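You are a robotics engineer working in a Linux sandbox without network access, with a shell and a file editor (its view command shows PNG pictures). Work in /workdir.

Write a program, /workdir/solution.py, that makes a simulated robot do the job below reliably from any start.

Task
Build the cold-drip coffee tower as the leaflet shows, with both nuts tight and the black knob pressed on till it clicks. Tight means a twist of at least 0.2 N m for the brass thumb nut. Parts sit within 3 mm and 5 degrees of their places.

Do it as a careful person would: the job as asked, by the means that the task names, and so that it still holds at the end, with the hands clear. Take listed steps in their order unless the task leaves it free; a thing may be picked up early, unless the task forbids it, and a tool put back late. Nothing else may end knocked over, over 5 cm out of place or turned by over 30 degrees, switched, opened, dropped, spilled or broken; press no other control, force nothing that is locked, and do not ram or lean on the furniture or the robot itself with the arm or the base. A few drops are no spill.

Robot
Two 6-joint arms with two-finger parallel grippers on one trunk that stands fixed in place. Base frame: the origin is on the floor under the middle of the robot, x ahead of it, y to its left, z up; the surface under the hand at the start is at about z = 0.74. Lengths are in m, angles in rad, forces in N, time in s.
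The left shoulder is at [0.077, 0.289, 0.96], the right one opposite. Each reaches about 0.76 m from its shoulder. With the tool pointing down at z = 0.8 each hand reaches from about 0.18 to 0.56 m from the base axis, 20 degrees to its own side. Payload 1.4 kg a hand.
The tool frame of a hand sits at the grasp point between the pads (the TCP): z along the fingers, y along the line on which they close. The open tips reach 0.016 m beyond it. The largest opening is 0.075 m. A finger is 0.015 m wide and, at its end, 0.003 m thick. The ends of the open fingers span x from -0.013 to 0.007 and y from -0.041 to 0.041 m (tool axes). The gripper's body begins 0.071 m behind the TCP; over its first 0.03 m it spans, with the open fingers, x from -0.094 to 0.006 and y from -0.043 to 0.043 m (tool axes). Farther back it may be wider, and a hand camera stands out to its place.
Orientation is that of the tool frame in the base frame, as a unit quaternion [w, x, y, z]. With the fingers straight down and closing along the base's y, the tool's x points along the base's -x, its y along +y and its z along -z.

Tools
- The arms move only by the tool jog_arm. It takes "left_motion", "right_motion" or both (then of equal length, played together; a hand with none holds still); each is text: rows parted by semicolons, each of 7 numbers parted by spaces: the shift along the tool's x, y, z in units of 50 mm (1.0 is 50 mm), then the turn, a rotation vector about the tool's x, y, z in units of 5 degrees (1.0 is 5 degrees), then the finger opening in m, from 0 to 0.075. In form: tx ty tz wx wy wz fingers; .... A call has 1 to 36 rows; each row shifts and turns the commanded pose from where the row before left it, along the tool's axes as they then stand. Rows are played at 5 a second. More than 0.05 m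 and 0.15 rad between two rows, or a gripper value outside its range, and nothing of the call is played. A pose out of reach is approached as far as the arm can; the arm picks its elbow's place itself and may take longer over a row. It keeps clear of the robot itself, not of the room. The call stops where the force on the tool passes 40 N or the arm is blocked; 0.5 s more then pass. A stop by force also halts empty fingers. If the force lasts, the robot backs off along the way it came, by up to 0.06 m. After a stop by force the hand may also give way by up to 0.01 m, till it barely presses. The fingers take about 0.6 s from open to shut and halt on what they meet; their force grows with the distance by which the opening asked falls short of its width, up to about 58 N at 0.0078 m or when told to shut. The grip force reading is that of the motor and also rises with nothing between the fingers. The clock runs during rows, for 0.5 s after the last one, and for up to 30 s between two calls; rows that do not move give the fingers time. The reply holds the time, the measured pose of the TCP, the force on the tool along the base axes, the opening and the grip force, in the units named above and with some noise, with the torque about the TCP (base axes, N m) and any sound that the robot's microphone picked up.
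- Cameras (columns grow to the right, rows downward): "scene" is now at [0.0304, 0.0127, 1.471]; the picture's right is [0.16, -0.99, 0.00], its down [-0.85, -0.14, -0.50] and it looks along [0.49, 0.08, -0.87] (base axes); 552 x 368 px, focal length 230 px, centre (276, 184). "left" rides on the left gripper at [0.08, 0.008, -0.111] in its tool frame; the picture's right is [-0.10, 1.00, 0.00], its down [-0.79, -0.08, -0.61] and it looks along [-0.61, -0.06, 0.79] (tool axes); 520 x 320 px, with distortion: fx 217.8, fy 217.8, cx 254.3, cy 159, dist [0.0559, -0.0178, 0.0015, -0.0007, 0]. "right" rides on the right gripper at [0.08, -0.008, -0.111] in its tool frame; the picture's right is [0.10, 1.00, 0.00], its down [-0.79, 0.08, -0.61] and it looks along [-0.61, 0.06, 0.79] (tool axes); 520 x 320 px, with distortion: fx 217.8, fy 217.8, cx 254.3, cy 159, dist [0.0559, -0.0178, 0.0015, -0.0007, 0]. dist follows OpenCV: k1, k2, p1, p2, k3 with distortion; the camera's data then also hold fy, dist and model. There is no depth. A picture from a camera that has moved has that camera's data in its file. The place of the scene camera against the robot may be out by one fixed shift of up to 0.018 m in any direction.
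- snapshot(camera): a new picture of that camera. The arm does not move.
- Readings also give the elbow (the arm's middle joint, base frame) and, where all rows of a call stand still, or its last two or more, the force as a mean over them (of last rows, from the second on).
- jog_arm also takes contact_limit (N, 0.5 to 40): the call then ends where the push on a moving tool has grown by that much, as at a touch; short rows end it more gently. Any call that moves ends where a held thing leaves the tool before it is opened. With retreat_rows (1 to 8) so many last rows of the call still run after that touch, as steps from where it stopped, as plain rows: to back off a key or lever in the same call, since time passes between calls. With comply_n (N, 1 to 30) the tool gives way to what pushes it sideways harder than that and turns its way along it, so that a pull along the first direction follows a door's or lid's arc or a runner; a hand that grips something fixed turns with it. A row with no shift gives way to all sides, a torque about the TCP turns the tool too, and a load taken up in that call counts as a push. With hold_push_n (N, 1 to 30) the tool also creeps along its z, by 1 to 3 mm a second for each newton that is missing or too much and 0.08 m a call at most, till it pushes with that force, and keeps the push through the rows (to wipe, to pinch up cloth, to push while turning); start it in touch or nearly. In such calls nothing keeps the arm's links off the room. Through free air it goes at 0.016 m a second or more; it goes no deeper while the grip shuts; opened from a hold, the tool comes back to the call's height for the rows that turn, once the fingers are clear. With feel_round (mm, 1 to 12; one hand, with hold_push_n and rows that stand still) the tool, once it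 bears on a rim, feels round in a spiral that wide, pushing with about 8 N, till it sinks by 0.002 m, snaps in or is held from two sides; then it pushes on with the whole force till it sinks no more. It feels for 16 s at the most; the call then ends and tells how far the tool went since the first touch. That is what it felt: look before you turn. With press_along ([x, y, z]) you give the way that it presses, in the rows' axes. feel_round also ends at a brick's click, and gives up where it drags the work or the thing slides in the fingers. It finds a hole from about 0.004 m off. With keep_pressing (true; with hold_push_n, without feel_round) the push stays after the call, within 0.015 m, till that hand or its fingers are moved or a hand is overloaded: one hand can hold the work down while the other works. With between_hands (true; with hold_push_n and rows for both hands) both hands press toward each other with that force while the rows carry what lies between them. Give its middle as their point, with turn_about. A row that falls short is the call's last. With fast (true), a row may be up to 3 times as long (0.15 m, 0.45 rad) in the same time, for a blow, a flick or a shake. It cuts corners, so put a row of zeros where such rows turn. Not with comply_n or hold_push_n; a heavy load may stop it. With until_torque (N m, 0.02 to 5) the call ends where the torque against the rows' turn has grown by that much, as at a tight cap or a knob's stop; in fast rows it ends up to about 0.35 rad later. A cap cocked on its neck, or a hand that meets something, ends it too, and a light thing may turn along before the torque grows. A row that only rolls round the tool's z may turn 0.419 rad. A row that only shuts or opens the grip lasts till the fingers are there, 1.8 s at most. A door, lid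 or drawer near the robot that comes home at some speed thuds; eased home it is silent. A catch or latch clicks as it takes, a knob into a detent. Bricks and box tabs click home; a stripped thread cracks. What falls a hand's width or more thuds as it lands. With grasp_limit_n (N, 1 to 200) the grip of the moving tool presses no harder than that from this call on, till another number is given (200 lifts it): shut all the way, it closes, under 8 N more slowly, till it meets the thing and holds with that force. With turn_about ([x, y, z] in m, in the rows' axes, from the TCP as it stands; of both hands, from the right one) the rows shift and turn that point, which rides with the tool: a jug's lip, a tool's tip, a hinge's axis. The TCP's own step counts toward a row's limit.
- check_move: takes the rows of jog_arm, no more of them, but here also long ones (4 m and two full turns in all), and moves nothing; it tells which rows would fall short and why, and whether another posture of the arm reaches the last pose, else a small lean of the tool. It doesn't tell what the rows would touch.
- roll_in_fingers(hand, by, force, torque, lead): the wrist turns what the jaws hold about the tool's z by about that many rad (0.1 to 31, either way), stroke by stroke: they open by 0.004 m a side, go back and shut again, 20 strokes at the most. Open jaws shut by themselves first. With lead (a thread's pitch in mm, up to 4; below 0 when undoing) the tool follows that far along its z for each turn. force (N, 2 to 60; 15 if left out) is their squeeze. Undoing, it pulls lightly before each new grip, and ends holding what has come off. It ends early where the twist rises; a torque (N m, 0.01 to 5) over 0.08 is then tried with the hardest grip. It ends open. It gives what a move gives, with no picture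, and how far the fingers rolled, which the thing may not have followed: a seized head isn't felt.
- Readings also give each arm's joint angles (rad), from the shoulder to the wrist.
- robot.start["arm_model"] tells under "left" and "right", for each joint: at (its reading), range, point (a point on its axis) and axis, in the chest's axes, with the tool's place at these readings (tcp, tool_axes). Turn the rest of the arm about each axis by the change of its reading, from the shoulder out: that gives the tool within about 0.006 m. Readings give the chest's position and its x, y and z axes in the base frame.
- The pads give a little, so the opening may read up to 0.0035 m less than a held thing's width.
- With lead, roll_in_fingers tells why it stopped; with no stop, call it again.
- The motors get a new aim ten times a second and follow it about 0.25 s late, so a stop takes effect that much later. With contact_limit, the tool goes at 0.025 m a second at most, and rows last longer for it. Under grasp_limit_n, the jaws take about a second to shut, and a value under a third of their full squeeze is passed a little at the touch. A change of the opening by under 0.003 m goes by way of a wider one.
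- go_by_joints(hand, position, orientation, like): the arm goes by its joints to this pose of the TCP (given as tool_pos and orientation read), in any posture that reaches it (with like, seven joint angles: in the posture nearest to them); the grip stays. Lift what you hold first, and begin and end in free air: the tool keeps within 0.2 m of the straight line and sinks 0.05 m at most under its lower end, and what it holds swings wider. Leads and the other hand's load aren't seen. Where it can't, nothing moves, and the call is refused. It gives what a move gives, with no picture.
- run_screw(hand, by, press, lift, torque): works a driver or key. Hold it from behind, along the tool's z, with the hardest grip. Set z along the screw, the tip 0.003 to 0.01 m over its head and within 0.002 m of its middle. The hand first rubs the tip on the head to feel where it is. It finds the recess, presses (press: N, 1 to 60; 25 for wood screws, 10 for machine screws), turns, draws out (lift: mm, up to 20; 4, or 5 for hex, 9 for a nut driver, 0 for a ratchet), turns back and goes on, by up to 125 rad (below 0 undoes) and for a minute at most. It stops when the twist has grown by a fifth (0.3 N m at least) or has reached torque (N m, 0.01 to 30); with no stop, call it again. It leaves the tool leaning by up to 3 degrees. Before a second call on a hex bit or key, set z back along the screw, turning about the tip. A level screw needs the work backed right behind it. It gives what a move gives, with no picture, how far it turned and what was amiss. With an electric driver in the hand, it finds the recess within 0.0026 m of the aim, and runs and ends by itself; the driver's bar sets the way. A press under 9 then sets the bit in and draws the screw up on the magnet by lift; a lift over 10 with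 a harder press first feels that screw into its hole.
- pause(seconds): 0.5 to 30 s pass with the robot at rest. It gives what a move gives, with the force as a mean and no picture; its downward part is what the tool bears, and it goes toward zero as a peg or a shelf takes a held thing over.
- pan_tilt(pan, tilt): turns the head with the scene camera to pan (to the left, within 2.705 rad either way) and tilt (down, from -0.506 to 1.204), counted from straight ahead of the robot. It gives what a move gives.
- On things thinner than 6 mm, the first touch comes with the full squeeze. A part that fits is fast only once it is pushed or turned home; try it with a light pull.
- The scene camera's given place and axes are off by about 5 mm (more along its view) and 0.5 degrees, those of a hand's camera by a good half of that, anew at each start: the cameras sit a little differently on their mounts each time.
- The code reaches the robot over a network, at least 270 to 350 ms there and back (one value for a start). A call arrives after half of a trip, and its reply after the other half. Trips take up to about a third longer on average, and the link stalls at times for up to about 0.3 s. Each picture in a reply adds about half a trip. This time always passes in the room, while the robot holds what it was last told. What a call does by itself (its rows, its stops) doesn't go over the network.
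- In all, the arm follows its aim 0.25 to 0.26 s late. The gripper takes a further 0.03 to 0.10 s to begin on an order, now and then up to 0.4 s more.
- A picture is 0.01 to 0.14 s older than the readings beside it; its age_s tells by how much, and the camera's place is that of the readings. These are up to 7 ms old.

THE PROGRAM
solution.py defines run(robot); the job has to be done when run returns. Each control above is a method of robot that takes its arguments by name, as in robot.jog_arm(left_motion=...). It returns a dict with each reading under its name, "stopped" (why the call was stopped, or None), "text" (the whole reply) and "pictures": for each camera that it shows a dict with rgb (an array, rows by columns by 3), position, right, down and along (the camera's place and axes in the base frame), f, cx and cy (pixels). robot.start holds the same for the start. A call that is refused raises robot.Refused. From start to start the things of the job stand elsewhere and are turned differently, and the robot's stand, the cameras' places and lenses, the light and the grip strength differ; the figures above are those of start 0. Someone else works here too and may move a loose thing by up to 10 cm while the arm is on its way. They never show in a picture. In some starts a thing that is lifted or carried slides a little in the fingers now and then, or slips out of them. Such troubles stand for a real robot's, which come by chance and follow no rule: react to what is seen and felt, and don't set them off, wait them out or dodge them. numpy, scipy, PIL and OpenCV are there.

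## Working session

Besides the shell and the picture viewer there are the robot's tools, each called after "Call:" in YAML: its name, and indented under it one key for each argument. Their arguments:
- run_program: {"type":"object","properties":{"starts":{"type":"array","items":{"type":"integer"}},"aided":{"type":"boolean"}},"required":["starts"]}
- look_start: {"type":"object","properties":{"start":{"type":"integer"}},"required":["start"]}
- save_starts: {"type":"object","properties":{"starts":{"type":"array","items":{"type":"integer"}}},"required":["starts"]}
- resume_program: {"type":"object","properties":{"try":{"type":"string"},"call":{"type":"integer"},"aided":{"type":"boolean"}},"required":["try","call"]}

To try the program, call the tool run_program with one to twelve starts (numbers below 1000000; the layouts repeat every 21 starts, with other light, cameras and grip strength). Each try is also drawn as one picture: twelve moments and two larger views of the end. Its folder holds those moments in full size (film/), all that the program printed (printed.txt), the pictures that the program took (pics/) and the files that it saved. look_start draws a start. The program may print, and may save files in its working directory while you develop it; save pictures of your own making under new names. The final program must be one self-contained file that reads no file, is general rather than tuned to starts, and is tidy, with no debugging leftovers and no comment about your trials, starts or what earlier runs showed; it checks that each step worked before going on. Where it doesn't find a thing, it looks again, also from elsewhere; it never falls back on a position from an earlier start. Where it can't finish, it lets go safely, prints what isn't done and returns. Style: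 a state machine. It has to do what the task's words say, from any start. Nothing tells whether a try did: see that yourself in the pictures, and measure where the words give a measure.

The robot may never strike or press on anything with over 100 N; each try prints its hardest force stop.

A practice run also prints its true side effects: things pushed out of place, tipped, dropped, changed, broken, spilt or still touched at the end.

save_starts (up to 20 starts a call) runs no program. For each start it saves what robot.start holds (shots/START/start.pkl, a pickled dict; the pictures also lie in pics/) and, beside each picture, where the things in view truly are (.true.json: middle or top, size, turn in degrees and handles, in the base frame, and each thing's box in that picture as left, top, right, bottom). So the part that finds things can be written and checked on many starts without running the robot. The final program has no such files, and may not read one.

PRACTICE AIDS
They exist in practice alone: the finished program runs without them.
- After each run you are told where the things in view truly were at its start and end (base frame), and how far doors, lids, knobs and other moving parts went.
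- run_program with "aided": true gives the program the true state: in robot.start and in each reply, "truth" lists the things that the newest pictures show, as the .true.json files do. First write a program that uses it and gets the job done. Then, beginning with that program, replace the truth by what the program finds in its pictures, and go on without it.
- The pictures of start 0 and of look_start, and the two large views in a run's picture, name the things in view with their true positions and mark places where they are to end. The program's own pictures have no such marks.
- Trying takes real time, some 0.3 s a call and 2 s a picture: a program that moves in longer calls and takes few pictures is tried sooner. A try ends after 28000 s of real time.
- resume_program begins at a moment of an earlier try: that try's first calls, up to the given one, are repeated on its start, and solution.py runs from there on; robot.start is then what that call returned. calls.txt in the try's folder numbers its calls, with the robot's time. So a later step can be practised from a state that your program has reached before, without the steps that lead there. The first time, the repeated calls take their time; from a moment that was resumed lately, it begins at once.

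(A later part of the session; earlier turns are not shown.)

```bash
cd /workdir; ls runs/041_start58 runs/041_start58/pics | head -40; cat runs/041_start58/printed.txt | head -60; cat src/e_world.py
```

```text
runs/041_start58:
calls.txt
drive.txt
film
film.png
log.txt
pics
printed.txt
rec.pkl
see
solution.py
state

runs/041_start58/pics:
000_left.json
000_left.png
000_right.json
000_right.png
000_scene.json
000_scene.png
006_scene.json
006_scene.png
007_left.json
007_left.png
008_right.json
008_right.png
012_left.json
012_left.png
013_right.json
013_right.png
017_left.json
017_left.png
018_right.json
018_right.png
025_left.json
025_left.png
026_scene.json
026_scene.png
031_left.json
031_left.png
Setback in state grasp: the fingers did not close on the cork
Setback in state check: the cork mat does not sit right
Setback in state check: the cork mat does not sit right
cork mat: seated at 218 s, 6.1 mm and 3.4 degrees from its place
Setback in state approach: the carafe is not where it was
Setback in state grasp: the right hand has lost its hold
Setback in state approach: the carafe is not where it was
carafe: seated at 642 s, 2.3 mm and 1.7 degrees from its place
Setback in state approach: the funnel is not where it was
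funnel lid: seated at 866 s, 1.6 mm and 2.7 degrees from its place
Setback in state approach: the pillar is not where it was
Setback in state peck: the lower pillar 1 does not go in
Setback in state peck: the lower pillar 1 does not go in
Setback in state release: the left arm is held back
Setback in state revisit: the left arm is held back
Setback in state revisit: the left arm is held back
Setback in state revisit: the left arm is held back
Setback in state withdraw: the left arm is held back
Not done: lower pillar 1, lower pillar 2, lower shelf, lower collar, amber cylinder, filter disc, drip dish, upper pillar 1, upper pillar 2, upper shelf, nut 1, nut 2, upper collar, water flask, needle, wooden lid, knob


# ---------------------------------------------------------------- the estimate of robot and parts

ORIGIN = np.array([0.4, 0.1, 0.85])
Q_MIDDLE = np.array([0.3, 0.2, 1.9, 0.7, 1.57, 0.0])
LOCAL_ERROR = 1.0e-3
ARM_SPREAD = np.concatenate([
    [0.035] * 6,                                # zero of each joint
    [0.005] * 6,                                # sag for each N m of load
    [0.006] * 6,                                # scale of each joint
    [0.002, 0.001, 0.001, 0.001, 0.002, 0.002],  # play
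    [LOCAL_ERROR] * 6,                          # what is left, alike in nearby postures
    [0.004] * 3, [0.008, 0.008, 0.001],         # the arm's foot
    [0.0025] * 3, [0.004] * 3])                 # the camera's mount
ARM_SIZE = len(ARM_SPREAD)
LOCAL, FOOT, MOUNT = slice(24, 30), slice(30, 36), slice(36, 42)
SCENE_SPREAD = [0.012] * 3 + [0.008] * 3
BODY_SLOTS = 24


def spread(flat, height, tilt, yaw):
    return np.array([flat, flat, height, tilt, tilt, yaw])


def twist_map(R, point):
    """Turns a shift and a turn about point, both along the axes R, into a twist about ORIGIN."""
    return np.block([[R, np.cross(point - ORIGIN, R.T).T], [np.zeros((3, 3)), R]])


class Body:
    """A part with its pose in the frame of its parent: the room (None), another body or a hand."""

    def __init__(self, kind, pieces, slot=None, parent=None, pose=Pose()):
        self.kind, self.pieces, self.slot, self.parent, self.pose = kind, pieces, slot, parent, pose
        self.known, self.built, self.decoys, self.lost_at = slot is None, False, [], None
        self.round = kind not in ("base", "shelf", "rack", "leaflet")

    @property
    def has_heading(self):
        return not self.round or lying(self.pose)


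class Joints:
    """One arm's newest readings."""

    def __init__(self, hand):
        self.q, self.play, self.opening, self.mount = None, np.zeros(6), 0.075, None
        self.fingers = [Body("finger", finger_pieces(side, "slider" if side == SIDE[hand] else "plain"), parent=hand)
                        for side in (1, -1)]
        self.palm = Body("palm", hand_pieces(hand), parent=hand)

    def set_opening(self, opening):
        self.opening = opening
        for side, finger in zip((1, -1), self.fingers):
            finger.pose = Pose((0, side * opening / 2, 0))


class Sighting:
    """The visible outline of one body in one view."""

    def __init__(self, world, view, body):
        self.body, self.view = body, view
        pose = world.pose(body)
        X, tangent, normal = view.outline(body.pieces, pose)
        placed = pose.outward(X + 3e-4 * normal)
        keep = view.shows(placed)
        keep[keep] = ~view.hidden(placed[keep], world.seen_through(body, view))
        self.X, self.tangent = X[keep], tangent[keep]
        self.share = keep.mean() if len(keep) else 0
        self.fit = 0.0

    def place(self, world):
        pose = world.pose(self.body)
        X = pose.outward(self.X)
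        self.uv, self.normal = self.view.project(X), self.view.normals(X, self.tangent @ pose.R.T)
        J = self.view.pixel_jacobian(X)
        self.motion = np.concatenate([J, np.cross((X - ORIGIN)[:, None], J)], 2)
        return self

    def relate(self, world):
        """Adds how body and camera move against each other with each entry of the state."""
        self.relative = world.twist(self.body) - world.camera_twist(self.view)
        return self.place(world)

    def measure(self, reach):
        """Information on the twist between body and camera, less what a slightly wrong shape could explain."""
        offset, clear = self.view.nearest_edge(self.uv, self.normal, reach)
        self.fit = float(np.mean(np.minimum(1.5 * clear, 1) * np.exp(-0.5 * (offset / 0.8) ** 2)))
        weight = clear / (1 + (offset / (0.6 * reach)) ** 2) ** 2 / 0.5 ** 2
        rows = np.einsum("ni,nij->nj", self.normal, self.motion)
        outward = np.sign(((self.uv - self.uv.mean(0)) * self.normal).sum(1))
        rows = np.c_[rows, 0.12 * self.normal, 0.2 * outward, 0.12 * MM * rows[:, :3]]
        A, b = rows.T @ (rows * weight[:, None]), rows.T @ (weight * offset)
        gain = A[:6, 6:] @ np.linalg.inv(A[6:, 6:] + np.eye(6))
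        return A[:6, :6] - gain @ A[6:, :6], b[:6] - gain @ b[6:]


class World:
    """An iterated Kalman filter over both arms' errors, the cameras' mounts and the poses of the parts."""

    def __init__(self, start):
        self.rng = np.random.default_rng(0)
        self.offset = {"left": 0, "right": ARM_SIZE, "scene": 2 * ARM_SIZE}
        self.x = np.zeros(2 * ARM_SIZE + 6)
        self.P = np.diag(np.r_[ARM_SPREAD, ARM_SPREAD, SCENE_SPREAD, np.full(6 * BODY_SLOTS, 1e-6)] ** 2)
        self.bodies, self.table = [], None
        self.arms = {hand: Joints(hand) for hand in SIDE}
        self.read(start)
        for hand, arm in self.arms.items():
            arm.mount = forward(hand, arm.q).inverse() @ View(hand, start["pictures"][hand]).given

    # -- readings

    def read(self, reply):
        self.time = reply["time"]
        for hand, arm in self.arms.items():
            q = np.delete(reply[hand + "_joint angles"], 2)
            tool = forward(hand, q)
            J = jacobian(hand, q, tool.p)[:3]
            miss = np.array(reply[hand + "_tool_pos"]) - tool.p
            self.move_joints(hand, q + J.T @ np.linalg.solve(J @ J.T + 0.01 * np.eye(3), miss))
            arm.set_opening(reply[hand + "_opening"])

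    def move_joints(self, hand, q):
        arm = self.arms[hand]
        step = 0 * q if arm.q is None else q - arm.q
        arm.q, arm.play = q, np.clip(arm.play + step / 0.003, -1, 1)
        way = norm(step)
        self.fade(hand, np.exp(-way / 0.4 - min(way, 0.01) * 5))

    def fade(self, hand, keep):
        """Lets the arm's local error forget its past."""
        i = np.arange(ARM_SIZE)[LOCAL] + self.offset[hand]
        self.x[i] *= keep
        self.P[i] *= keep
        self.P[:, i] *= keep
        self.P[i, i] += (1 - keep ** 2) * LOCAL_ERROR ** 2

    # -- poses

    def errors(self, hand):
        return self.x[self.offset[hand]:self.offset[hand] + ARM_SIZE]

    def joint_terms(self, hand, q):
        return np.stack([1 + 0 * q, gravity_torque(hand, q), q - Q_MIDDLE, self.arms[hand].play + 0 * q, 1 + 0 * q], -2)

    def joint_error(self, hand, q):
        return (self.joint_terms(hand, q) * self.errors(hand)[:30].reshape(5, 6)).sum(-2)

    def foot(self, hand):
        shift, R = self.errors(hand)[FOOT][:3], rot(self.errors(hand)[FOOT][3:])
        return Pose(shoulder(hand) + shift - R @ shoulder(hand), R)

    def tool(self, hand, q=None):
        """Where the tool truly is at these readings."""
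        q = self.arms[hand].q if q is None else q
        return self.foot(hand) @ forward(hand, q + self.joint_error(hand, q))

    def readings_for(self, hand, tool):
        """The joint readings at which the tool is truly at this pose."""
        true = inverse(hand, self.foot(hand).inverse() @ tool)
        return true - self.joint_error(hand, true - self.errors(hand)[:6])

    def pose(self, frame):
        if frame is None:
            return Pose()
        return self.tool(frame) if isinstance(frame, str) else self.pose(frame.parent) @ frame.pose

    def twist(self, frame):
        """How the frame moves with each entry of the state."""
        if frame is None:
            return np.zeros((6, len(self.P)))
        if isinstance(frame, str):
            T, q, at = self.twist(None), self.arms[frame].q, self.offset[frame]
            T[:, at:at + 30] = np.hstack([jacobian(frame, q + self.joint_error(frame, q), ORIGIN) * term
                                          for term in self.joint_terms(frame, q)])
            T[:, at + 30:at + 36] = twist_map(np.eye(3), shoulder(frame))
            return T
        T = self.twist(frame.parent)
        if frame.slot is not None:
            T[:, frame.slot:frame.slot + 6] = twist_map(self.pose(frame.parent).R, self.pose(frame).p)
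        return T

    def camera_pose(self, camera, given=None):
        if camera == "scene":
            return Pose(given.p + self.x[-6:-3], rot(self.x[-3:]) @ given.R)
        return self.tool(camera) @ self.mount(camera)

    def mount(self, hand):
        error, nominal = self.errors(hand)[MOUNT], self.arms[hand].mount
        return Pose(nominal.p + error[:3], rot(error[3:]) @ nominal.R)

    def camera_twist(self, view):
        scene = view.camera == "scene"
        T, at = self.twist(None if scene else view.camera), self.offset[view.camera] + (0 if scene else MOUNT.start)
        T[:, at:at + 6] = twist_map(np.eye(3) if scene else self.tool(view.camera).R, view.pose.p)
        return T

    def doubt(self, body, other, point):
        """Standard deviations along the room's axes of a point on one frame against another frame."""
        rows = np.c_[np.eye(3), np.cross(np.eye(3), point - ORIGIN).T] @ (self.twist(body) - self.twist(other))
        return np.sqrt(np.diag(rows @ self.P @ rows.T))

    # -- parts

    def add(self, kind):
        self.bodies.append(Body(kind, SHAPES[kind], len(self.x) + 6 * len(self.bodies)))
        return self.bodies[-1]

    def put(self, body, parent, pose, sigma):
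        """Forgets where the body was and starts it anew."""
        body.parent, body.pose, body.known = parent, pose, True
        i = slice(body.slot, body.slot + 6)
        self.P[i] = self.P[:, i] = 0
        self.P[i, i] = np.diag(np.square(sigma))

    def loosen(self, body, sigma):
        """Allows for the body having moved by about sigma."""
        i = np.arange(body.slot, body.slot + 6)
        self.P[i, i] += np.square(sigma)

    def save(self):
        return self.x.copy(), self.P.copy(), [(body.parent, body.pose, body.known) for body in self.bodies]

    def restore(self, saved):
        self.x, self.P = saved[0].copy(), saved[1].copy()
        for body, state in zip(self.bodies, saved[2]):
            body.parent, body.pose, body.known = state

    def of_kind(self, kind):
        return [body for body in self.bodies if body.kind == kind]

    def present(self):
        return [body for body in self.bodies
                if body.known and (not isinstance(body.parent, Body) or body.parent.known)]

    def family(self, body):
        return [body] + [other for other in self.bodies if other.parent is body and other.known]

    def seen_through(self, body, view):
        """The bodies that do not cover this one."""
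        if body.kind == "finger":
            return [*self.arms[view.camera].fingers, self.arms[view.camera].palm]
        glass = {"filter": "amber", "needle": "flask"}.get(body.kind)
        return [] if body.built else self.of_kind(glass)

    def robot_pieces(self, hand):
        arm = self.arms[hand]
        out = [(hand, Limb(*limb), self.foot(hand)) for limb in arm_limbs(hand, arm.q + self.joint_error(hand, arm.q))]
        return out + self.pieces(arm.fingers + [arm.palm])

    def pieces(self, bodies):
        poses = [self.pose(body) for body in bodies]
        return [(body, piece, pose) for body, pose in zip(bodies, poses) for piece in body.pieces if piece.solid]

    def stage(self, view):
        """Gives the view its camera's pose and all that can cover something in it."""
        view.pose = self.camera_pose(view.camera, view.given)
        view.occluders = [(None, PLATE, Pose())] + self.pieces(self.present())
        for hand in SIDE:
            pieces = self.robot_pieces(hand)
            view.occluders += [entry for entry in pieces if hand != view.camera or not isinstance(entry[1], Limb)]

    def restage(self, view):
        """The same for a view that was taken before the arms last moved."""
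        now = self.posture()
        self.set_posture(view.posture)
        self.stage(view)
        self.set_posture(now)

    def posture(self):
        return {hand: (arm.q, arm.opening) for hand, arm in self.arms.items()}

    def set_posture(self, posture):
        for hand, (q, opening) in posture.items():
            self.arms[hand].q = q
            self.arms[hand].set_opening(opening)

    def view(self, camera, picture):
        """A view of a new picture, whose camera data give the joints more finely than the readings do."""
        view = View(camera, picture)
        if camera in SIDE:
            self.move_joints(camera, inverse(camera, view.given @ self.arms[camera].mount.inverse()))
        view.posture = self.posture()
        return view

    # -- fitting a picture

    def nudge(self, step, view):
        self.x += step[:len(self.x)]
        for body in self.bodies:
            own = step[body.slot:body.slot + 6]
            body.pose = Pose(body.pose.p + own[:3], rot(own[3:]) @ body.pose.R)
        view.pose = self.camera_pose(view.camera, view.given)

    def sightings(self, view, only=None):
        self.stage(view)
        bodies = only or self.landmarks(view.camera) + self.bare_fingers(view.camera)
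        found = [Sighting(self, view, body) for body in bodies if self.in_front(view, body)]
        return [sighting for sighting in found if len(sighting.X) >= 10]

    def landmarks(self, camera):
        """The leaflet's shape is too rough a guide from close by."""
        return [body for body in self.present() if camera == "scene" or body.kind != "leaflet"]

    def bare_fingers(self, camera):
        """The fingers show where the camera sits on the hand, when they are well open and empty."""
        bare = camera in SIDE and self.arms[camera].opening > 0.06 and all(b.parent != camera for b in self.bodies)
        return self.arms[camera].fingers if bare else []

    def in_front(self, view, body):
        x, y, z = view.pose.inward(self.pose(body).p)
        room = 0.25 if body.kind in ("base", "leaflet") else 0.12
        return z > -room / 2 and abs(x) < 1.3 * z + 1.5 * room and abs(y) < 0.9 * z + 1.5 * room

    def search(self, view, sightings, root):
        """Tries many states along the directions that blur these outlines most.

        root is a square root of the covariance. Returns the best step, and root without those directions.
        """
        for sighting in sightings:
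            sighting.relate(self)
        count = sum(len(sighting.X) for sighting in sightings)
        every = count // 350 + 1
        motion = np.vstack([s.motion[::every].reshape(-1, 6) @ (s.relative @ root) for s in sightings])
        _, size, ways = np.linalg.svd(motion, full_matrices=False)
        size = size / np.sqrt(len(motion) / 2)
        if size[0] < 0.9:
            return np.zeros(len(root)), root
        ways = ways[:min(7, (size > 0.5).sum())]
        size, motion = size[:len(ways)], (motion @ ways.T).astype(np.float32)
        uv, normal = (np.vstack([getattr(s, name)[::every] for s in sightings]) for name in ("uv", "normal"))
        best, width = np.zeros((1, len(ways))), np.ones(len(ways))
        for blur in (4.0, 2.0, 2.0, 1.0, 1.0)[0 if size[0] > 6 else 1 if size[0] > 2 else 3:]:
            tries = best[self.rng.integers(len(best), size=900)] + self.rng.normal(size=(900, len(ways))) * width
            tries = np.vstack([best, tries])
            moved = uv.astype(np.float32) + (tries.astype(np.float32) @ motion.T).reshape(len(tries), -1, 2)
            score = 60 * view.edge_support(moved, normal, blur).mean(1) - 0.5 * (tries ** 2).sum(1)
            best, width = tries[np.argsort(-score)[:12]], np.minimum(0.6 * width, 0.9 * blur / size)
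        return root @ ways.T @ best[0], root - root @ ways.T @ ways

    def see(self, view, only=None):
        """Corrects the state by one picture, and tells for each body in sight how well its outline fits."""
        total, root = np.zeros(len(self.P)), np.linalg.cholesky(self.P + 1e-13 * np.eye(len(self.P)))
        sightings = self.sightings(view, only)
        groups = [[s for s in sightings if s.body.kind == "finger"],
                  [s for s in sightings if s.body.kind != "finger" and s.body.parent not in SIDE]]
        for group in groups + [[s] for s in sorted(sightings, key=lambda s: -len(s.X)) if len(s.X) >= 20]:
            if group:
                step, root = self.search(view, group, root)
                self.nudge(step, view)
                total += step
        if total.any():
            sightings = self.sightings(view, only)
        for reach, least in ((1.6, 0), (1.2, 0), (1.0, 0.3), (1.0, 0.4)):
            A, b = np.zeros_like(self.P), np.zeros(len(self.P))
            for sighting in sightings:
                sighting.relate(self)
                information, pull = sighting.measure(reach)
                if sighting.fit >= least:
                    A += sighting.relative.T @ information @ sighting.relative
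                    b += sighting.relative.T @ pull
            posterior = np.linalg.solve(np.eye(len(A)) + self.P @ A, self.P)
            step = posterior @ (b + A @ total) - total
            self.nudge(step, view)
            total += step
        self.P = (posterior + posterior.T) / 2
        self.stage(view)
        return {sighting.body: sighting for sighting in sightings}
```

```bash
cd /workdir; cat src/d_view.py src/j_eyes.py src/g_room.py
```

```text
# ---------------------------------------------------------------- pictures

EDGE_BINS = 8


def hidden(X, eye, occluders):
    """Which points lie behind the occluders, a list of (owner, piece, pose)."""
    out = np.zeros(len(X), bool)
    sight, far = unit(X - eye), norm(X - eye)
    for _, piece, pose in occluders:
        centre = pose.p + pose.R @ piece.centre - eye
        ahead = sight @ centre
        near = ~out & (centre @ centre - ahead ** 2 < piece.bound ** 2) & (abs(ahead - far / 2) < far / 2 + piece.bound)
        if near.any():
            out[near] = piece.hides(pose.inward(X[near]), pose.inward(eye))
    return out


class View:
    """One picture with its lens, its gradients, and the camera's pose as best known."""

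    def __init__(self, camera, picture):
        self.camera, self.rgb = camera, picture["rgb"]
        self.focal, self.centre = picture["f"], np.array([picture["cx"], picture["cy"]]) - 0.5
        self.dist = np.array(picture.get("dist", np.zeros(5)))
        axes = np.array([picture["right"], picture["down"], picture["along"]]).T
        self.given = self.pose = Pose(picture["position"], Rotation.from_matrix(axes).as_matrix())
        self.height, self.width = self.rgb.shape[:2]
        image = self.rgb.astype(np.float32) @ np.float32([[0.4, 0.6, 0.3], [0.6, -0.6, 0.3], [0.2, 0, -0.6]])
        image = cv2.GaussianBlur(image, (0, 0), 0.6)
        self.gx, self.gy = cv2.Scharr(image, -1, 1, 0, scale=1 / 32), cv2.Scharr(image, -1, 0, 1, scale=1 / 32)
        self.faint = 1.2 + 2 * np.percentile(norm(self.gx[::3, ::3]), 35)
        self.maps = {}
        self.occluders, self.posture = [], None

    def project(self, X):
        Y = self.pose.inward(X)
        depth = np.maximum(Y[..., 2], 1e-3)
        x, y = Y[..., 0] / depth, Y[..., 1] / depth
        r2 = np.minimum(x * x + y * y, 3)
        k1, k2, p1, p2, _ = self.dist
        s = 1 + k1 * r2 + k2 * r2 * r2
        return np.stack([x * s + 2 * p1 * x * y + p2 * (r2 + 2 * x * x),
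                         y * s + 2 * p2 * x * y + p1 * (r2 + 2 * y * y)], -1) * self.focal + self.centre

    def pixel_jacobian(self, X):
        Y = self.pose.inward(X)
        J = np.zeros((len(X), 2, 3))
        J[:, 0, 0] = J[:, 1, 1] = self.focal / Y[:, 2]
        J[:, :, 2] = -self.focal * Y[:, :2] / Y[:, 2:] ** 2
        return J @ self.pose.R.T

    def shows(self, X, rim=3):
        uv = self.project(X)
        return ((uv > rim) & (uv < [self.width - 1 - rim, self.height - 1 - rim])).all(-1) & (
            self.pose.inward(X)[..., 2] > 0.025)

    def normals(self, X, tangent):
        along = unit(self.project(X + tangent * 1e-4) - self.project(X))
        return np.stack([-along[..., 1], along[..., 0]], -1)

    def pixels(self, uv):
        """Row and column of the nearest pixel inside the picture."""
        return (np.clip(uv[..., 1] + 0.5, 0, self.height - 1).astype(np.intp),
                np.clip(uv[..., 0] + 0.5, 0, self.width - 1).astype(np.intp))

    def nearest_edge(self, uv, normal, reach):
        """Offset along each normal to the likeliest edge within about reach pixels, and how clear that edge is."""
        steps = np.arange(-int(5 * reach) - 3, int(5 * reach) + 4) * 0.5
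        line = uv[:, None] + steps[:, None] * normal[:, None]
        aside = np.c_[-normal[:, 1], normal[:, 0]][:, None]
        spots = np.vstack([line - aside, line, line + aside]).astype(np.float32)
        gx, gy = (cv2.remap(g, spots, None, cv2.INTER_CUBIC, borderMode=cv2.BORDER_REPLICATE)
                  .reshape(3, len(uv), -1, 3).mean(0) for g in (self.gx, self.gy))
        nx, ny = normal[:, 0, None, None], normal[:, 1, None, None]
        across, along = norm(gx * nx + gy * ny), norm(gy * nx - gx * ny)
        middle = across[:, 2:-2]
        peak = (middle >= across[:, 1:-3]) & (middle > across[:, 3:-1]) & (along[:, 2:-2] < 0.5 * middle + 0.5)
        clear = middle ** 2 / (middle ** 2 + self.faint ** 2)
        score = peak * clear * middle ** 0.3 * np.exp(-0.5 * (steps[2:-2] / reach) ** 2)
        i, j = np.arange(len(uv)), score.argmax(1)
        a, b, c = across[i, j + 1], across[i, j + 2], across[i, j + 3]
        found = score[i, j] > 0
        offset = steps[j + 2] + 0.25 * (a - c) / np.minimum(a - 2 * b + c, -1e-6)
        return np.where(found, offset, 0), np.where(found, clear[i, j], 0)

    def edge_map(self, blur):
        """For each edge direction, about 1 on an edge and below 0 amid clutter."""
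        if not self.maps:
            xx, yy, xy = (np.einsum("ijk,ijk->ij", a, b) for a, b in ((self.gx, self.gx), (self.gy, self.gy),
                                                                      (self.gx, self.gy)))
            power = np.sqrt((xx - yy) ** 2 + 4 * xy ** 2)
            angle, size = np.arctan2(2 * xy, xx - yy) / 2, np.sqrt(power)
            dx, dy = (np.int16(16 * size * f(angle)) for f in (np.cos, np.sin))
            rows, columns = np.nonzero(cv2.Canny(dx, dy, 8 * self.faint, 8 * self.faint, L2gradient=True))
            clear = power[rows, columns] / (power[rows, columns] + 2 * self.faint ** 2)
            off = wrap(angle[rows, columns] - np.arange(EDGE_BINS)[:, None] * np.pi / EDGE_BINS, np.pi)
            self.maps[0] = np.zeros((EDGE_BINS, self.height, self.width), np.float32)
            self.maps[0][:, rows, columns] = clear * np.exp(-0.5 * (off / 0.3) ** 2)
        if blur not in self.maps:
            near = [np.minimum(cv2.GaussianBlur(layer, (0, 0), blur) * 2.5 * blur, 1) for layer in self.maps[0]]
            self.maps[blur] = np.array([layer - cv2.blur(layer, (int(6 * blur) + 9,) * 2) for layer in near])
        return self.maps[blur]

    def edge_support(self, uv, normal, blur):
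        bins = np.round(np.arctan2(normal[..., 1], normal[..., 0]) / np.pi * EDGE_BINS).astype(int) % EDGE_BINS
        return self.edge_map(blur)[(bins, *self.pixels(uv))]

    def hidden(self, X, skip=()):
        return hidden(X, self.pose.p, [entry for entry in self.occluders if entry[0] not in skip])

    def outline(self, pieces, pose, spacing=3.0):
        """The pieces' outline in their own frame, with points about spacing pixels apart."""
        eye = pose.inward(self.pose.p)
        step = spacing * max(norm(eye), 0.08) / self.focal
        return tuple(np.concatenate(column) for column in zip(*(piece.edges(eye, step) for piece in pieces)))


# ---------------------------------------------------------------- keeping track of the table

IN_HAND = np.array([0.0015, 0.0003, 0.0015, 0.012, 0.05, 0.012])
SLIDE = np.array([0.001, 0, 0.001, 0.004, 0.025, 0.004])


def fit_of(sightings):
    weights = [min(len(s.X), 60) for s in sightings]
    return np.dot(weights, [s.fit for s in sightings]) / (sum(weights) + 3)


class Eyes:
    """Takes pictures and keeps the world's parts in line with them."""

    def __init__(self, robot, world):
        self.robot, self.world = robot, world
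        self.views, self.seen, self.moved = [], {}, []

    def picture(self, camera):
        return self.world.view(camera, self.robot.snapshot(camera=camera)["pictures"][camera])

    def study(self, views, only=None):
        self.seen = {body: seen for body, seen in self.seen.items() if only and body not in only}
        for view in views:
            for body, sighting in self.world.see(view, only).items():
                self.seen.setdefault(body, []).append(sighting)

    def fit(self, *bodies):
        """How well the best of the pictures that show the bodies agrees with them; None if none shows them."""
        fits = []
        for view in self.views:
            seen = [s for body in bodies for s in self.seen.get(body, []) if s.view is view]
            if any(len(s.X) >= 25 and s.share > 0.3 for s in seen):
                fits.append(fit_of(seen))
        return max(fits, default=None)

    def amiss(self, *bodies):
        fit = self.fit(*bodies)
        return fit is not None and fit < (0.38 if len(bodies) == 1 else 0.5)

    def look(self, *cameras):
        """Takes pictures, and seeks what they do not show at its place."""
        self.views = [self.picture(camera) for camera in cameras]
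        self.study(self.views)
        for body in self.world.present():
            if not isinstance(body.parent, Body) and self.amiss(*self.world.family(body)) and (self.fit(body) or 0) < 0.55:
                before = self.world.pose(body)
                note("amiss", body.kind, self.fit(*self.world.family(body)))
                if self.refit(body) or body.parent is None and self.refind(body):
                    note("MOVED", body.kind, (self.world.pose(body).p - before.p) / MM, self.fit(*self.world.family(body)))
                    after = self.world.pose(body)
                    if norm(after.p - before.p) + 0.06 * body.has_heading * norm(rotvec(before.R.T @ after.R)) > 0.005:
                        self.moved.append(body)

    def attempt(self, body, change):
        """Keeps a change to the body only if the pictures then show it well, and better than before."""
        family = self.world.family(body)
        saved, seen, before = self.world.save(), dict(self.seen), self.fit(*family) or 0
        if change():
            self.study(self.views, family)
            if (self.fit(*family) or 0) > max(0.53, before + 0.1):
                return True
        self.world.restore(saved)
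        self.seen = seen
        return False

    def refit(self, body):
        if body.parent in SIDE:
            sigma = 7 * SLIDE
        elif body.parent is None:
            sigma = spread(0.007, 0, 0, 0.1 * body.has_heading)
        else:
            sigma = spread(0.004, 0, 0, 0) if body.built else spread(0.003, 0.004, 0.1, 0)
        return self.attempt(body, lambda: self.world.loosen(body, sigma) or True)

    def refind(self, body):
        near = norm(grid_points(0) - self.world.pose(body).p) < 0.13

        def seek():
            body.known = False
            return Finder(self.world, self.views).find(body, lying(body.pose), near)
        return self.attempt(body, seek)

    def seek(self, views, first):
        """Seeks all parts whose place is unknown; at first none has fallen over, and the table is unknown too."""
        finder = Finder(self.world, views)
        if first:
            self.world.table = finder.table()
        for body in self.world.bodies:
            if not body.known:
                finder.find(body, not first)


# ---------------------------------------------------------------- clearance and routes

WIDE = 0.03
JOINT_MARGIN = 0.05
CORNER = 0.06


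class Cloud:
    """Balls (x, y, z, radius) that stand for a shape, gathered in clusters."""

    def __init__(self, balls):
        clusters = [balls]
        while len(clusters[0]) > 40:
            clusters = [half for cluster in clusters for half in
                        np.array_split(cluster[cluster[:, np.ptp(cluster[:, :3], axis=0).argmax()].argsort()], 2)]
        self.balls = np.array([np.resize(cluster, clusters[0].shape) for cluster in clusters])
        self.centres = (self.balls[..., :3].min(1) + self.balls[..., :3].max(1)) / 2
        self.radii = (norm(self.balls[..., :3] - self.centres[:, None]) + self.balls[..., 3]).max(1)


def balls_of(pieces, pose, step):
    out = []
    for piece in pieces:
        if piece.solid:
            if not hasattr(piece, "balls"):
                X, radius = (piece.beads(), piece.radius) if isinstance(piece, Limb) else (piece.skin(step), 0)
                piece.balls = np.c_[X, np.full(len(X), radius)]
            out.append(np.c_[pose.outward(piece.balls[:, :3]), piece.balls[:, 3]])
    return np.vstack(out)


class Hand:
    """A hand's shape at some opening, perhaps with a part held at some pose."""

    def __init__(self, world, hand, opening, held=None, pose=None):
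        arm = world.arms[hand]
        balls = np.vstack([balls_of(finger.pieces, Pose((0, side * opening / 2, 0)), 0.008)
                           for side, finger in zip((1, -1), arm.fingers)] + [balls_of(arm.palm.pieces, Pose(), 0.008)])
        self.tips, self.back = Cloud(balls[balls[:, 2] > -0.012]), Cloud(balls[balls[:, 2] <= -0.012])
        self.load = Cloud(balls_of(held.pieces, pose or held.pose, 0.008)) if held else None


class Room:
    """All that one arm has to keep clear of."""

    def __init__(self, world, hand, without=(), alone=False, extra=()):
        self.world, self.hand, self.joint_margin = world, hand, JOINT_MARGIN
        bodies = [body for body in world.present() if body.parent != hand and body not in without]
        self.obstacles = [(piece, pose, 0.0) for _, piece, pose in world.pieces(bodies)]
        if not alone:
            self.obstacles += [(piece, pose, 0.008) for _, piece, pose in [*world.robot_pieces(OTHER[hand]), *extra]]

    @staticmethod
    def lessen(gap, tools, cloud, centres, distance):
        i, c = np.nonzero(distance(centres) - cloud.radii < gap[:, None])
        if len(i):
            np.minimum.at(gap, i, (distance(tools[i].outward(cloud.balls[c, :, :3])) - cloud.balls[c, :, 3]).min(1))

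    def cloud_gap(self, tools, cloud, obstacles, floor=True, wall_pad=0.003):
        gap, centres = np.full(len(tools.p), WIDE), tools.outward(cloud.centres)
        reach = cloud.radii.max() + WIDE
        low, high = centres.min((0, 1)) - reach, centres.max((0, 1)) + reach
        for piece, pose, pad in obstacles:
            centre = pose.p + pose.R @ piece.centre
            if norm(centre - np.clip(centre, low, high)) < piece.bound:
                self.lessen(gap, tools, cloud, centres, lambda X: piece.distance(pose.inward(X)) - pad)
        if floor:
            self.lessen(gap, tools, cloud, centres, lambda X: X[..., 2] - TABLE_Z)
        if self.world.table:
            self.lessen(gap, tools, cloud, centres, lambda X: self.world.table.wall_gap(X) - wall_pad)
        return gap

    def limb_gap(self, q):
        limbs = arm_limbs(self.hand, q + self.world.joint_error(self.hand, q))
        counts = [int(norm(b - a)[0] / 0.035) + 2 for a, b, _ in limbs]
        beads = self.world.foot(self.hand).outward(
            np.hstack([np.linspace(a, b, count, axis=1) for (a, b, _), count in zip(limbs, counts)]))
        radii = np.repeat([radius for _, _, radius in limbs], counts)
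        gap = self.world.table.wall_gap(beads) if self.world.table else np.ones(beads.shape[:2])
        for piece, pose, pad in self.obstacles:
            if (pose.p + pose.R @ piece.centre)[2] + piece.bound > TABLE_Z + 0.12:
                gap = np.minimum(gap, piece.distance(pose.inward(beads)) - pad)
        return (gap - radii).min(1)

    def keep_out_gap(self, q, hand):
        """The robot halts near its own body; this counts by half, since the aims run ahead of the readings."""
        tools, gap = forward(self.hand, q), np.full(len(q), 2 * WIDE)
        for piece in TRUNK:
            self.lessen(gap, tools, hand.back, tools.outward(hand.back.centres), lambda X: piece.distance(X) - 0.012)
        return gap / 2

    def gap(self, tools, hand, landing=False):
        """The least clearance at each of the tool's poses; below zero where the arm cannot take it.

        When landing, the fingertips and the load may touch what lies under them.
        """
        out = np.full(len(tools.p), -1.0)
        q = self.world.readings_for(self.hand, tools)
        able = joint_room(q) > self.joint_margin
        if not able.any():
            return out
        tools, q = tools[able], q[able]
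        beside = self.obstacles
        if landing:
            lowest = tools.outward(hand.tips.balls[..., :3].reshape(-1, 3))[..., 2].min()
            beside = [(piece, pose, pad) for piece, pose, pad in beside if pad or top_of(piece, pose) > lowest + 3 * MM]
        trunk = [(piece, Pose(), 0.008) for piece in TRUNK]
        gaps = [self.limb_gap(q), self.cloud_gap(tools, hand.back, self.obstacles + trunk),
                self.cloud_gap(tools, hand.tips, beside + trunk, not landing),
                self.keep_out_gap(q, hand)]
        if hand.load and not landing:
            gaps.append(self.cloud_gap(tools, hand.load, self.obstacles + trunk, wall_pad=-0.008))
        out[able] = np.min(gaps, 0)
        return out

    def waypoints(self, start, goal, count):
        """Poses anywhere between and around two ends."""
        rng = self.world.rng
        poses = blend(start, goal, np.clip(rng.uniform(-0.2, 1.2, count), 0, 1))
        p = poses.p + rng.normal(size=(count, 3)) * [0.09, 0.09, 0.07]
        p[:, 2] = np.maximum(p[:, 2], TABLE_Z + 0.1 + 0.3 * rng.uniform(size=count) ** 2)
        yaw = np.arctan2(*(p - shoulder(self.hand))[:, 1::-1].T) + rng.normal(size=count) * 0.6
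        own = np.arctan2(-poses.R[:, 0, 1], poses.R[:, 1, 1])
        swing = np.where(np.arange(count) % 2, wrap(yaw - own), rng.normal(size=count) * 0.2)
        return Pose(p, turn(2, swing) @ poses.R)

    def route(self, start, goal, hand):
        """Poses from start to goal with straight ways between them that are as clear as can be, or None."""
        ends = stack([start, goal])
        self.joint_margin = np.clip(joint_room(self.world.readings_for(self.hand, ends)).min() - 0.02, -0.05, JOINT_MARGIN)
        end_gap = np.maximum(self.gap(ends, hand), -0.02)
        if end_gap[1] < -3 * MM:
            return None

        def risk(poses, along=np.zeros(3)):
            """The toll for each metre. A graze counts for less when going straight up or down."""
            gap, slot = self.gap(poses, hand), np.clip(end_gap.min() - 2 * MM, -2.5 * MM, MM)
            need = np.minimum(*[own - 2 * MM + 0.2 * way(poses, end) for own, end in zip(end_gap, ends)])
            cost = np.maximum((0.024 / (np.maximum(gap, 0) + 0.002)) ** 2 - 1, 0) + 1e5 * np.maximum(-gap, 0)
            return np.where(gap >= np.minimum(need, slot), 1 + cost * (1.05 - along[..., 2] ** 2), np.inf)

        def toll(a, b):
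            poses = blend(a, b, np.linspace(0, 1, int(way(a, b) / 0.008) + 2))
            return CORNER + way(a, b) * risk(poses, (b.p - a.p) / (way(a, b) + 1e-9)).mean()

        direct = toll(start, goal)
        if direct < 2 * CORNER + 1.5 * way(start, goal):
            return [start, goal]
        (first, first_toll), (last, last_toll) = exits(start, risk), exits(goal, risk)
        for count, by_exits in ((700, True), (1200, False), (2000, True)):
            between = self.waypoints(start, goal, count)
            nodes = join([ends, first, last, between[risk(between) < 1.5][:count // 2]])
            length, own = way(nodes[:, None], nodes[None, :]), risk(nodes)
            guess = CORNER + 1.2 * length * (1 + 0.25 * (own + own[:, None] - 2))
            known = np.full(guess.shape, np.nan)
            known[:2] = np.inf if by_exits else np.nan
            known[0, 1:2 + len(first_toll)] = [direct, *first_toll]
            known[1, 2 + len(first_toll):2 + len(first_toll) + len(last_toll)] = last_toll
            known[:, :2] = known[:2].T.copy()
            known[0, 1] = direct
            path = cheapest_path(length, guess, known, lambda i, j: toll(nodes[i], nodes[j]))
            if path:
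                return shortened([nodes[i] for i in path], toll)
        return None


def exits(end, risk):
    """Poses that are reached from this one by going straight up or back, and the toll of going there."""
    back = np.cross(end.R[:, 1], -UP)
    ways = np.array([UP] + [turn(2, swing) @ (np.cos(rise) * back + np.sin(rise) * UP)
                            for rise in (0, 0.5, 0.9, 1.25) for swing in (-0.5, 0, 0.5)])
    steps = np.arange(1, 26)
    poses = end.shifted((ways[:, None] * 0.008 * steps[:, None]).reshape(-1, 3))
    toll = CORNER + 0.008 * np.cumsum(risk(poses, np.repeat(ways, len(steps), 0)).reshape(len(ways), -1), 1)
    keep = (np.isfinite(toll) & np.isin(steps, (3, 7, 12, 18, 25))).ravel()
    return poses[keep], toll.ravel()[keep]


def cheapest_path(length, guess, known, toll):
    """Nodes from the first to the second, working out the toll only of edges that look promising."""
    for left in range(120, -1, -1):
        cost = np.where(np.isnan(known), guess if left else np.inf, known)
        total, before = dijkstra(cost, indices=0, return_predecessors=True)
        if np.isinf(total[1]):
            return None
        path = [1]
        while path[0]:
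            path.insert(0, before[path[0]])
        untried = [edge for edge in zip(path, path[1:]) if np.isnan(known[edge])]
        if not untried:
            return path
        for i, j in untried:
            known[i, j] = known[j, i] = toll(i, j)
            if known[i, j] > guess[i, j]:
                alike = np.exp(-(length[i, :, None] + length[j]) / 0.1)
                guess += 0.15 * length ** 2 * np.isinf(known[i, j]) + min(known[i, j] - guess[i, j], 0.3) * (alike + alike.T)


def shortened(path, toll):
    """The cheapest way through some of the path's poses."""
    best = [(0, path[:1])]
    for pose in path[1:]:
        best.append(min(((cost + toll(ahead[-1], pose), ahead + [pose]) for cost, ahead in best), key=lambda x: x[0]))
    return best[-1][1]


def top_of(piece, pose):
    if isinstance(piece, Block):
        return pose.outward(piece.v)[:, 2].max()
    return pose.p[2] + max(piece.high * pose.R[2, 2], piece.low * pose.R[2, 2]) + piece.radius * np.sin(pose.tilt)
```

```bash
cd /workdir; cat dev/show.py; sed -n 1,260p src/k_build.py
```

```text
"""show.py RUN [k] n1 n2 ... : overlays of the pictures taken at those calls"""
import sys,glob,pickle,cv2,numpy as np
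d=sorted(glob.glob('/workdir/runs/%s*'%sys.argv[1]))[-1];args=sys.argv[2:];raw='raw' in args;crop=[a[2:] for a in args if a.startswith('c=')];args=[a for a in args if a[0].isdigit()]
F=sorted(glob.glob(d+'/see/*.pkl'));num=lambda f:int(f.split('/')[-1][:4]);fs=[]
for a in args:
    lo,hi=(a.split('-')*2)[:2] if '-' not in a else a.split('-');fs+=[f for f in F if int(lo)<=num(f)<=int(hi)]
ims=[]
for f in fs:
    cam,png,dots=pickle.load(open(f,'rb'));im=cv2.imdecode(png,1)[:,:,::-1];H,W=im.shape[:2];sg=1 if cam=='scene' else -1
    if crop:
        P=[p for (k,_),(p,fit) in dots.items() if k==crop[0]]
        if not P: continue
        p=max(P,key=len);c=(p.min(0)+p.max(0))/2;h=max(np.ptp(p,axis=0).max()/2*1.25+8,30);size=(400,400);s=200/h
    else: k=1.5 if len(fs)<=4 else 1;size=(int(520*k),int(320*k));s=k;c=np.array([W,H])/2-.5
    M=np.array([[sg*s,0,size[0]/2-sg*s*c[0]],[0,sg*s,size[1]/2-sg*s*c[1]]])
    im=cv2.warpAffine(im,M,size,flags=cv2.INTER_CUBIC);im=(255*(im/255.)**.75).astype(np.uint8)
    if not raw:
        for (k,_),(p,fit) in dots.items():
            for x,y in p@M[:,:2].T+M[:,2]: cv2.circle(im,(int(round(x)),int(round(y))),1 if s>2.5 else 0,(0,0,255) if fit>=.4 else (255,0,255),-1)
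    cv2.putText(im,'%d %s'%(num(f),cam),(4,16),0,.55,(0,255,255),2);ims.append(im)
cols=min(len(ims),4 if crop else 2 if len(fs)<=4 else 3)
while len(ims)%cols: ims.append(ims[0]*0)
cv2.imwrite('/workdir/tmp/a.png',np.vstack([np.hstack(ims[i:i+cols]) for i in range(0,len(ims),cols)]))


# ---------------------------------------------------------------- the state machine

def tool_at(x, y, z, yaw, pitch):
    return Pose((x, y, z), aim(yaw * DEG, pitch * DEG))


PARKED = {"left": tool_at(0.28, 0.3, 1.08, -5, 30), "right": tool_at(0.3, -0.42, 1.07, 5, 25)}
SURVEY = [{"left": tool_at(0.36, 0.31, 1.1, -15, 25), "right": tool_at(0.36, -0.26, 1.1, 25, 25)},
          {"left": tool_at(0.24, 0.26, 0.99, -10, 3), "right": tool_at(0.24, -0.1, 1.0, 15, 0)},
          {"left": tool_at(0.32, 0.27, 1.02, -50, 15), "right": tool_at(0.32, -0.12, 1.02, 50, 15)}]
PATIENCE, TIME_LIMIT = 8, 3600
THREAD_LEAD, THREAD_LENGTH = 1.25 * MM, 0.008
TIGHT, ENOUGH = 0.32, 0.23
HEMMED, STAGE = 0.055, 0.025


class Builder:
    """Each state is a method that returns the next state."""

    def __init__(self, robot):
        self.robot, self.world = robot, World(robot.start)
        self.arms = {hand: Arm(robot, self.world, hand) for hand in SIDE}
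        self.eyes, self.jobs, self.plan = Eyes(robot, self.world), leaflet_jobs(), None
        self.setbacks = self.surveys = self.replans = self.pecks = self.strokes = 0
        self.failed, self.blocked, self.entered = [], False, False
        world = self.world
        for kind in PROBES:
            for _ in range(max(1, sum(job.kind == kind for job in self.jobs))):
                world.add(kind)
        self.base, rack = world.of_kind("base")[0], world.of_kind("rack")[0]
        for pillar, (x, y) in zip(world.of_kind("pillar"), PEGS):
            world.put(pillar, rack, Pose(np.array([x, y, RACK_TOP]) * MM), spread(4e-4, 1e-4, 4e-3, 1e-3))
        world.put(world.of_kind("needle")[0], rack, IN_SOCKET, spread(4e-4, 1e-4, 8e-3, 1e-3))

    def step(self, state):
        """Runs one state. Trouble leads to recovery; too much of it, or of time, to a safe end."""
        endings = {self.let_go: self.withdraw, self.withdraw: self.report, self.report: None}
        if self.world.time > TIME_LIMIT and state not in endings:
            return self.let_go
        try:
            return state()
        except Exception as trouble:
            print(f"Setback in state {state.__name__}: {trouble}")
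            note("SETBACK", state.__name__, trouble, "" if isinstance(trouble, Trouble) else __import__("traceback").format_exc())
            self.setbacks, self.blocked = self.setbacks + 1, isinstance(trouble, Blocked)
            self.failed += [self.plan] if self.plan else []
            return endings.get(state, self.recover if self.setbacks < PATIENCE + 3 else self.let_go)

    # -- who and where

    @property
    def job(self):
        return self.plan.job

    @property
    def body(self):
        return self.plan.body

    @property
    def arm(self):
        return self.arms[self.plan.hand]

    @property
    def helper(self):
        return self.arms[OTHER[self.plan.hand]]

    @property
    def point(self):
        return self.world.pose(self.body).p

    def seat(self, job=None):
        """Where a job's part belongs: as near to its place on the base as the part that hosts it allows."""
        job = job or self.job
        if job.spot:
            return job.spot
        seat = self.world.pose(self.base) @ Pose(job.place)
        for host in [other.body for other in self.jobs if other.name == job.host and other.body]:
            astray = (self.world.pose(host).p - seat.p) * [1, 1, 0]
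            seat = seat.shifted(unit(astray) * max(norm(astray) - job.play, 0))
        return seat

    def offset(self):
        """The part's place against its seat."""
        return self.point - self.seat().p

    def level(self):
        tipped = np.sin(self.body.pose.tilt) * min(max(radius_of(self.body), height_of(self.body) / 2), 0.04)
        return -0.005 < self.offset()[2] < 0.0025 and tipped < 0.003

    def seated(self):
        """A part without play is kept in its place by what it sits in, so its height tells the most."""
        return self.job.fast and self.level() and norm(self.offset()[:2]) < (0.0026 if self.job.play else 0.0045)

    def landing(self):
        """Below what height above its seat the held part, or the fingertips, must have come down on the right thing."""
        grip = self.job.grip
        if not self.job.entry:
            return 0.004
        low = grip.tips * MM - lowest_tip(self.body.pose.inverse()) if grip.drop else 0
        return grip.drop + np.clip(low, 0, 0.002) + 0.0015

    def loose_jobs(self):
        """The finished jobs whose parts a touch can shift."""
        return [job for job in self.jobs if job.done and (job.play or job.kind in ("needle", "lid", "knob"))]

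    def strayed(self):
        """A finished job whose part is off the tower's axis and can still be reached."""
        for job in self.loose_jobs():
            if job.play and job.visits < 2 and norm(job.body.pose.p[:2]) > (0.0018 if job.grip.pads else 0.0022):
                plan, world = job.plan, self.world
                room = Room(world, plan.hand, [other.body for other in self.loose_jobs()], alone=True)
                tools = plan.tool(Pose(world.pose(job.body).p), np.array([plan.leave_yaw]))
                covered = job.kind == "filter" and any(other.done for other in self.jobs if other.kind == "dish")
                stages = [(Hand(world, plan.hand, job.grip.width + 0.004), steps_up(0.03), True)]
                if not covered and np.isfinite(column_costs(room, tools, stages)[0]):
                    return job
        return None

    def taking(self, height=0.0):
        """The tool's pose at this height above its hold on the part."""
        return self.plan.tool(stance(self.world.pose(self.body)), self.plan.take_yaw).shifted(height * UP)

    def riders(self, host):
        """The finished jobs whose parts ride on this job's part."""
        return [rider for job in self.jobs if job.done and job.host == host.name for rider in [job] + self.riders(job)]

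    def clearing(self, tool=None):
        """How far the tool rises from its hold until the fingertips are well above the part and what rides on it."""
        bodies = [self.body] + [job.body for job in self.riders(self.job)]
        return max(clearing_height(body, self.world.pose(body), tool or self.taking()) for body in bodies)

    def carrying(self, height):
        """The tool's pose that holds the part upright at this height above its seat."""
        seat, held = self.seat(), self.body.pose
        R = turn(2, self.plan.leave_yaw) @ self.plan.hold.R
        R = rot(self.plan.righting * np.cross(R @ held.R[:, 2], seat.R[:, 2])) @ R
        if not self.body.round:
            R = turn(2, wrap(seat.yaw - Pose(R=R @ held.R).yaw, np.pi)) @ R
        return Pose(seat.p + height * seat.R[:, 2] - R @ held.p, R)

    def suit(self):
        """Suits the tool's heading and lean at the seat to how the part has come to lie in the fingers."""
        plan, seat, options = self.plan, self.seat(), [(1e3, 0, self.plan.leave_yaw)]
        yaws = np.array([plan.leave_yaw])
        if self.body.round and not plan.sweep:
            yaws = seat.yaw + 3 * DEG * (round((plan.leave_yaw - seat.yaw) / (3 * DEG)) + np.arange(-4, 5))
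        for plan.righting in (1, 0.5, 0):
            tool = self.carrying(0)
            take = Take(self.body, plan.hand, plan.pitch, Pose(seat.p, turn(2, plan.leave_yaw)).inverse() @ tool, None, None)
            costs = leave_costs(self.world, take, self.job, seat, yaws) + 10 * (yaws - plan.leave_yaw) ** 2
            options += [(cost + ((tool @ self.body.pose).tilt / DEG) ** 2, plan.righting, yaw) for cost, yaw in zip(costs, yaws)]
            if costs.min() < 1:
                break
        _, plan.righting, plan.leave_yaw = min(options)
        note("suit", min(options)[0], plan.righting, plan.leave_yaw / DEG)

    # -- small moves

    def go(self, arm, goal, short_of=0.0):
        """Travels to a pose; the other arm makes way if it has to."""
        other = self.arms[OTHER[arm.hand]]
        rest = arm.travel(goal, short_of) or other.travel(PARKED[other.hand]) and arm.travel(goal, short_of)
        if rest is None:
            raise Trouble(f"no clear route for the {arm.hand} arm")
        return rest

    def park(self, arm):
        if way(arm.tool, PARKED[arm.hand]) > 0.03:
            self.go(arm, PARKED[arm.hand])

    def look(self):
        self.eyes.look(self.helper.hand, self.arm.hand)

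    def touched(self):
        """Allows for the tower and the held part having been shifted by a touch."""
        if not self.job.spot:
            self.world.loosen(self.base, spread(0.0014, 0, 0, 0.012))
            for job in self.loose_jobs():
                self.world.loosen(job.body, spread(0.0007, 0, 0, 0))
        if self.arm.held:
            self.world.loosen(self.body, SLIDE)

    def watch(self, *ways, elsewhere=False):
        """Sends the other hand's camera to where it sees the seat, clear of the work there."""
        job, plan, seat = self.job, self.plan, self.seat()
        mouth = seat.p + UP * (job.entry + np.linspace(-0.02, 0.03, 11))[:, None]
        ways = [plan.tool(Pose(seat.p + height * UP), plan.leave_yaw) for height in (job.entry, 0)] + [*ways]
        if plan.sweep:
            ways += list(plan.tool(Pose(seat.p), plan.leave_yaw + plan.sweep * np.linspace(-1, 1, 6)))
        if self.helper.opening < OPEN and way(self.helper.tool, PARKED[self.helper.hand]) < 0.03:
            self.helper.fingers(OPEN)
        for pose in watching_poses(self.world, self.helper.hand, mouth, ways, elsewhere)[:9:4]:
            if self.helper.visit(pose):
                break

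    def close_in(self):
        """Comes down on the part from just above it and grips it."""
        arm, grip, body = self.arm, self.job.grip, self.body
        arm.glide(self.taking(self.clearing() - 0.005), self.taking(0.0015), pace=0.005)
        misses = []
        for attempt in range(7):
            misses.append(self.taking().p - arm.tool.p)
            note("grasp miss", misses[-1] / MM)
            if norm(misses[-1][:2]) < 0.0015 and abs(misses[-1][2]) < max(0.001, 0.0004 * attempt):
                break
            if attempt > 3 and max(miss[2] for miss in misses) < -0.0035:
                raise Trouble(f"the fingers have landed on top of the {body.kind}")
            arm.drive([arm.q + arm.trim(arm.tool.p, misses[-1])])
        arm.fingers(grip.shut, grip.force)
        note("width", arm.width / MM, arm.reading("grasp_force"))
        if abs(arm.width - grip.width) > 0.005:
            raise Trouble(f"the fingers did not close on the {body.kind}")
        held = arm.tool.inverse() @ self.world.pose(body)
        held.p[1] = 0
        self.world.put(body, arm.hand, held, IN_HAND)
        arm.friction.forget(0.005)
        self.entered, self.pecks, body.lost_at = False, 0, None

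    def stir(self, height):
        """Rests a part lightly on what it has caught on at this height, circles and wiggles it, and lets it sink a little."""
        poses, middle = [], self.seat().p
        for row in range(1, 25):
            share = min(row, 25 - row, 4) / 4
            wiggle = Pose(middle + 0.003 * share * turn(2, row * np.pi / 4)[:, 0], turn(2, 0.025 * share * np.sin(1.25 * row)))
            poses.append(wiggle @ self.carrying(max(height - 0.0045, 0.002)).shifted(-middle))
        poses.append(self.carrying(max(height - 0.009, 0.001)))
        self.arm.press(self.arm.readings(stack(poses)), self.point, [0, 0, 0], rest=1)
        note("stir", (self.offset() - height * UP) / MM, self.arm.reading("wrist_force"))

    def widest(self, tool):
        """How far the fingers can open around the part at this pose, and above it, without meeting anything else."""
        grip, room = self.job.grip, Room(self.world, self.arm.hand, [self.body] + [job.body for job in self.loose_jobs()])
        if grip.inside:
            return grip.opening

        def gap(opening):
            return room.gap(tool.shifted(np.outer(steps_up(0.03), UP)), Hand(self.world, room.hand, opening), True).min()

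        least = 1.2 * MM if grip.width > HEMMED else min(gap(grip.release) - 0.3 * MM, 2 * MM)
        return next((opening for opening in np.arange(grip.opening, grip.release, -0.002) if gap(opening) > least), grip.release)

    def lift_off(self, height):
        """Raises the fingers off the part; where their roots stick between the rods, they are narrowed a little."""
        arm = self.arm
        goal = arm.tool.shifted(height * UP)
        for _ in range(4 * (arm.width > HEMMED)):
            try:
                return arm.drive(arm.line(goal, pace=0.004), leeway=0.009)
            except Blocked:
                note("STUCK", arm.opening / MM, arm.width / MM, (goal.p - arm.tool.p) / MM)
                arm.narrow()
        arm.glide(goal, pace=0.004)

    def hand_over(self, height):
        """From now on the part belongs to the tower or the table, at this height above its seat."""
        body, job = self.body, self.job
        parent, astray = None if job.spot else self.base, self.offset() * [1, 1, 0]
        pose = Pose(self.seat().p + unit(astray) * min(norm(astray), 0.003) + height * UP, turn(2, self.world.pose(body).yaw))
```

```bash
cd /workdir/dev; ls ../runs/041_start58/see | head -30; python3 show.py 041_start58 0-7
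```

```text
0005_scene.pkl
0006_left.pkl
0007_right.pkl
0010_left.pkl
0011_right.pkl
0014_left.pkl
0015_right.pkl
0020_left.pkl
0021_scene.pkl
0025_left.pkl
0026_scene.pkl
0030_left.pkl
0031_scene.pkl
0033_left.pkl
0037_left.pkl
0038_scene.pkl
0040_left.pkl
0050_right.pkl
0051_scene.pkl
0053_right.pkl
0057_right.pkl
0058_scene.pkl
0060_right.pkl
0069_left.pkl
0070_right.pkl
0073_left.pkl
0074_right.pkl
0076_left.pkl
0077_right.pkl
0094_left.pkl
```

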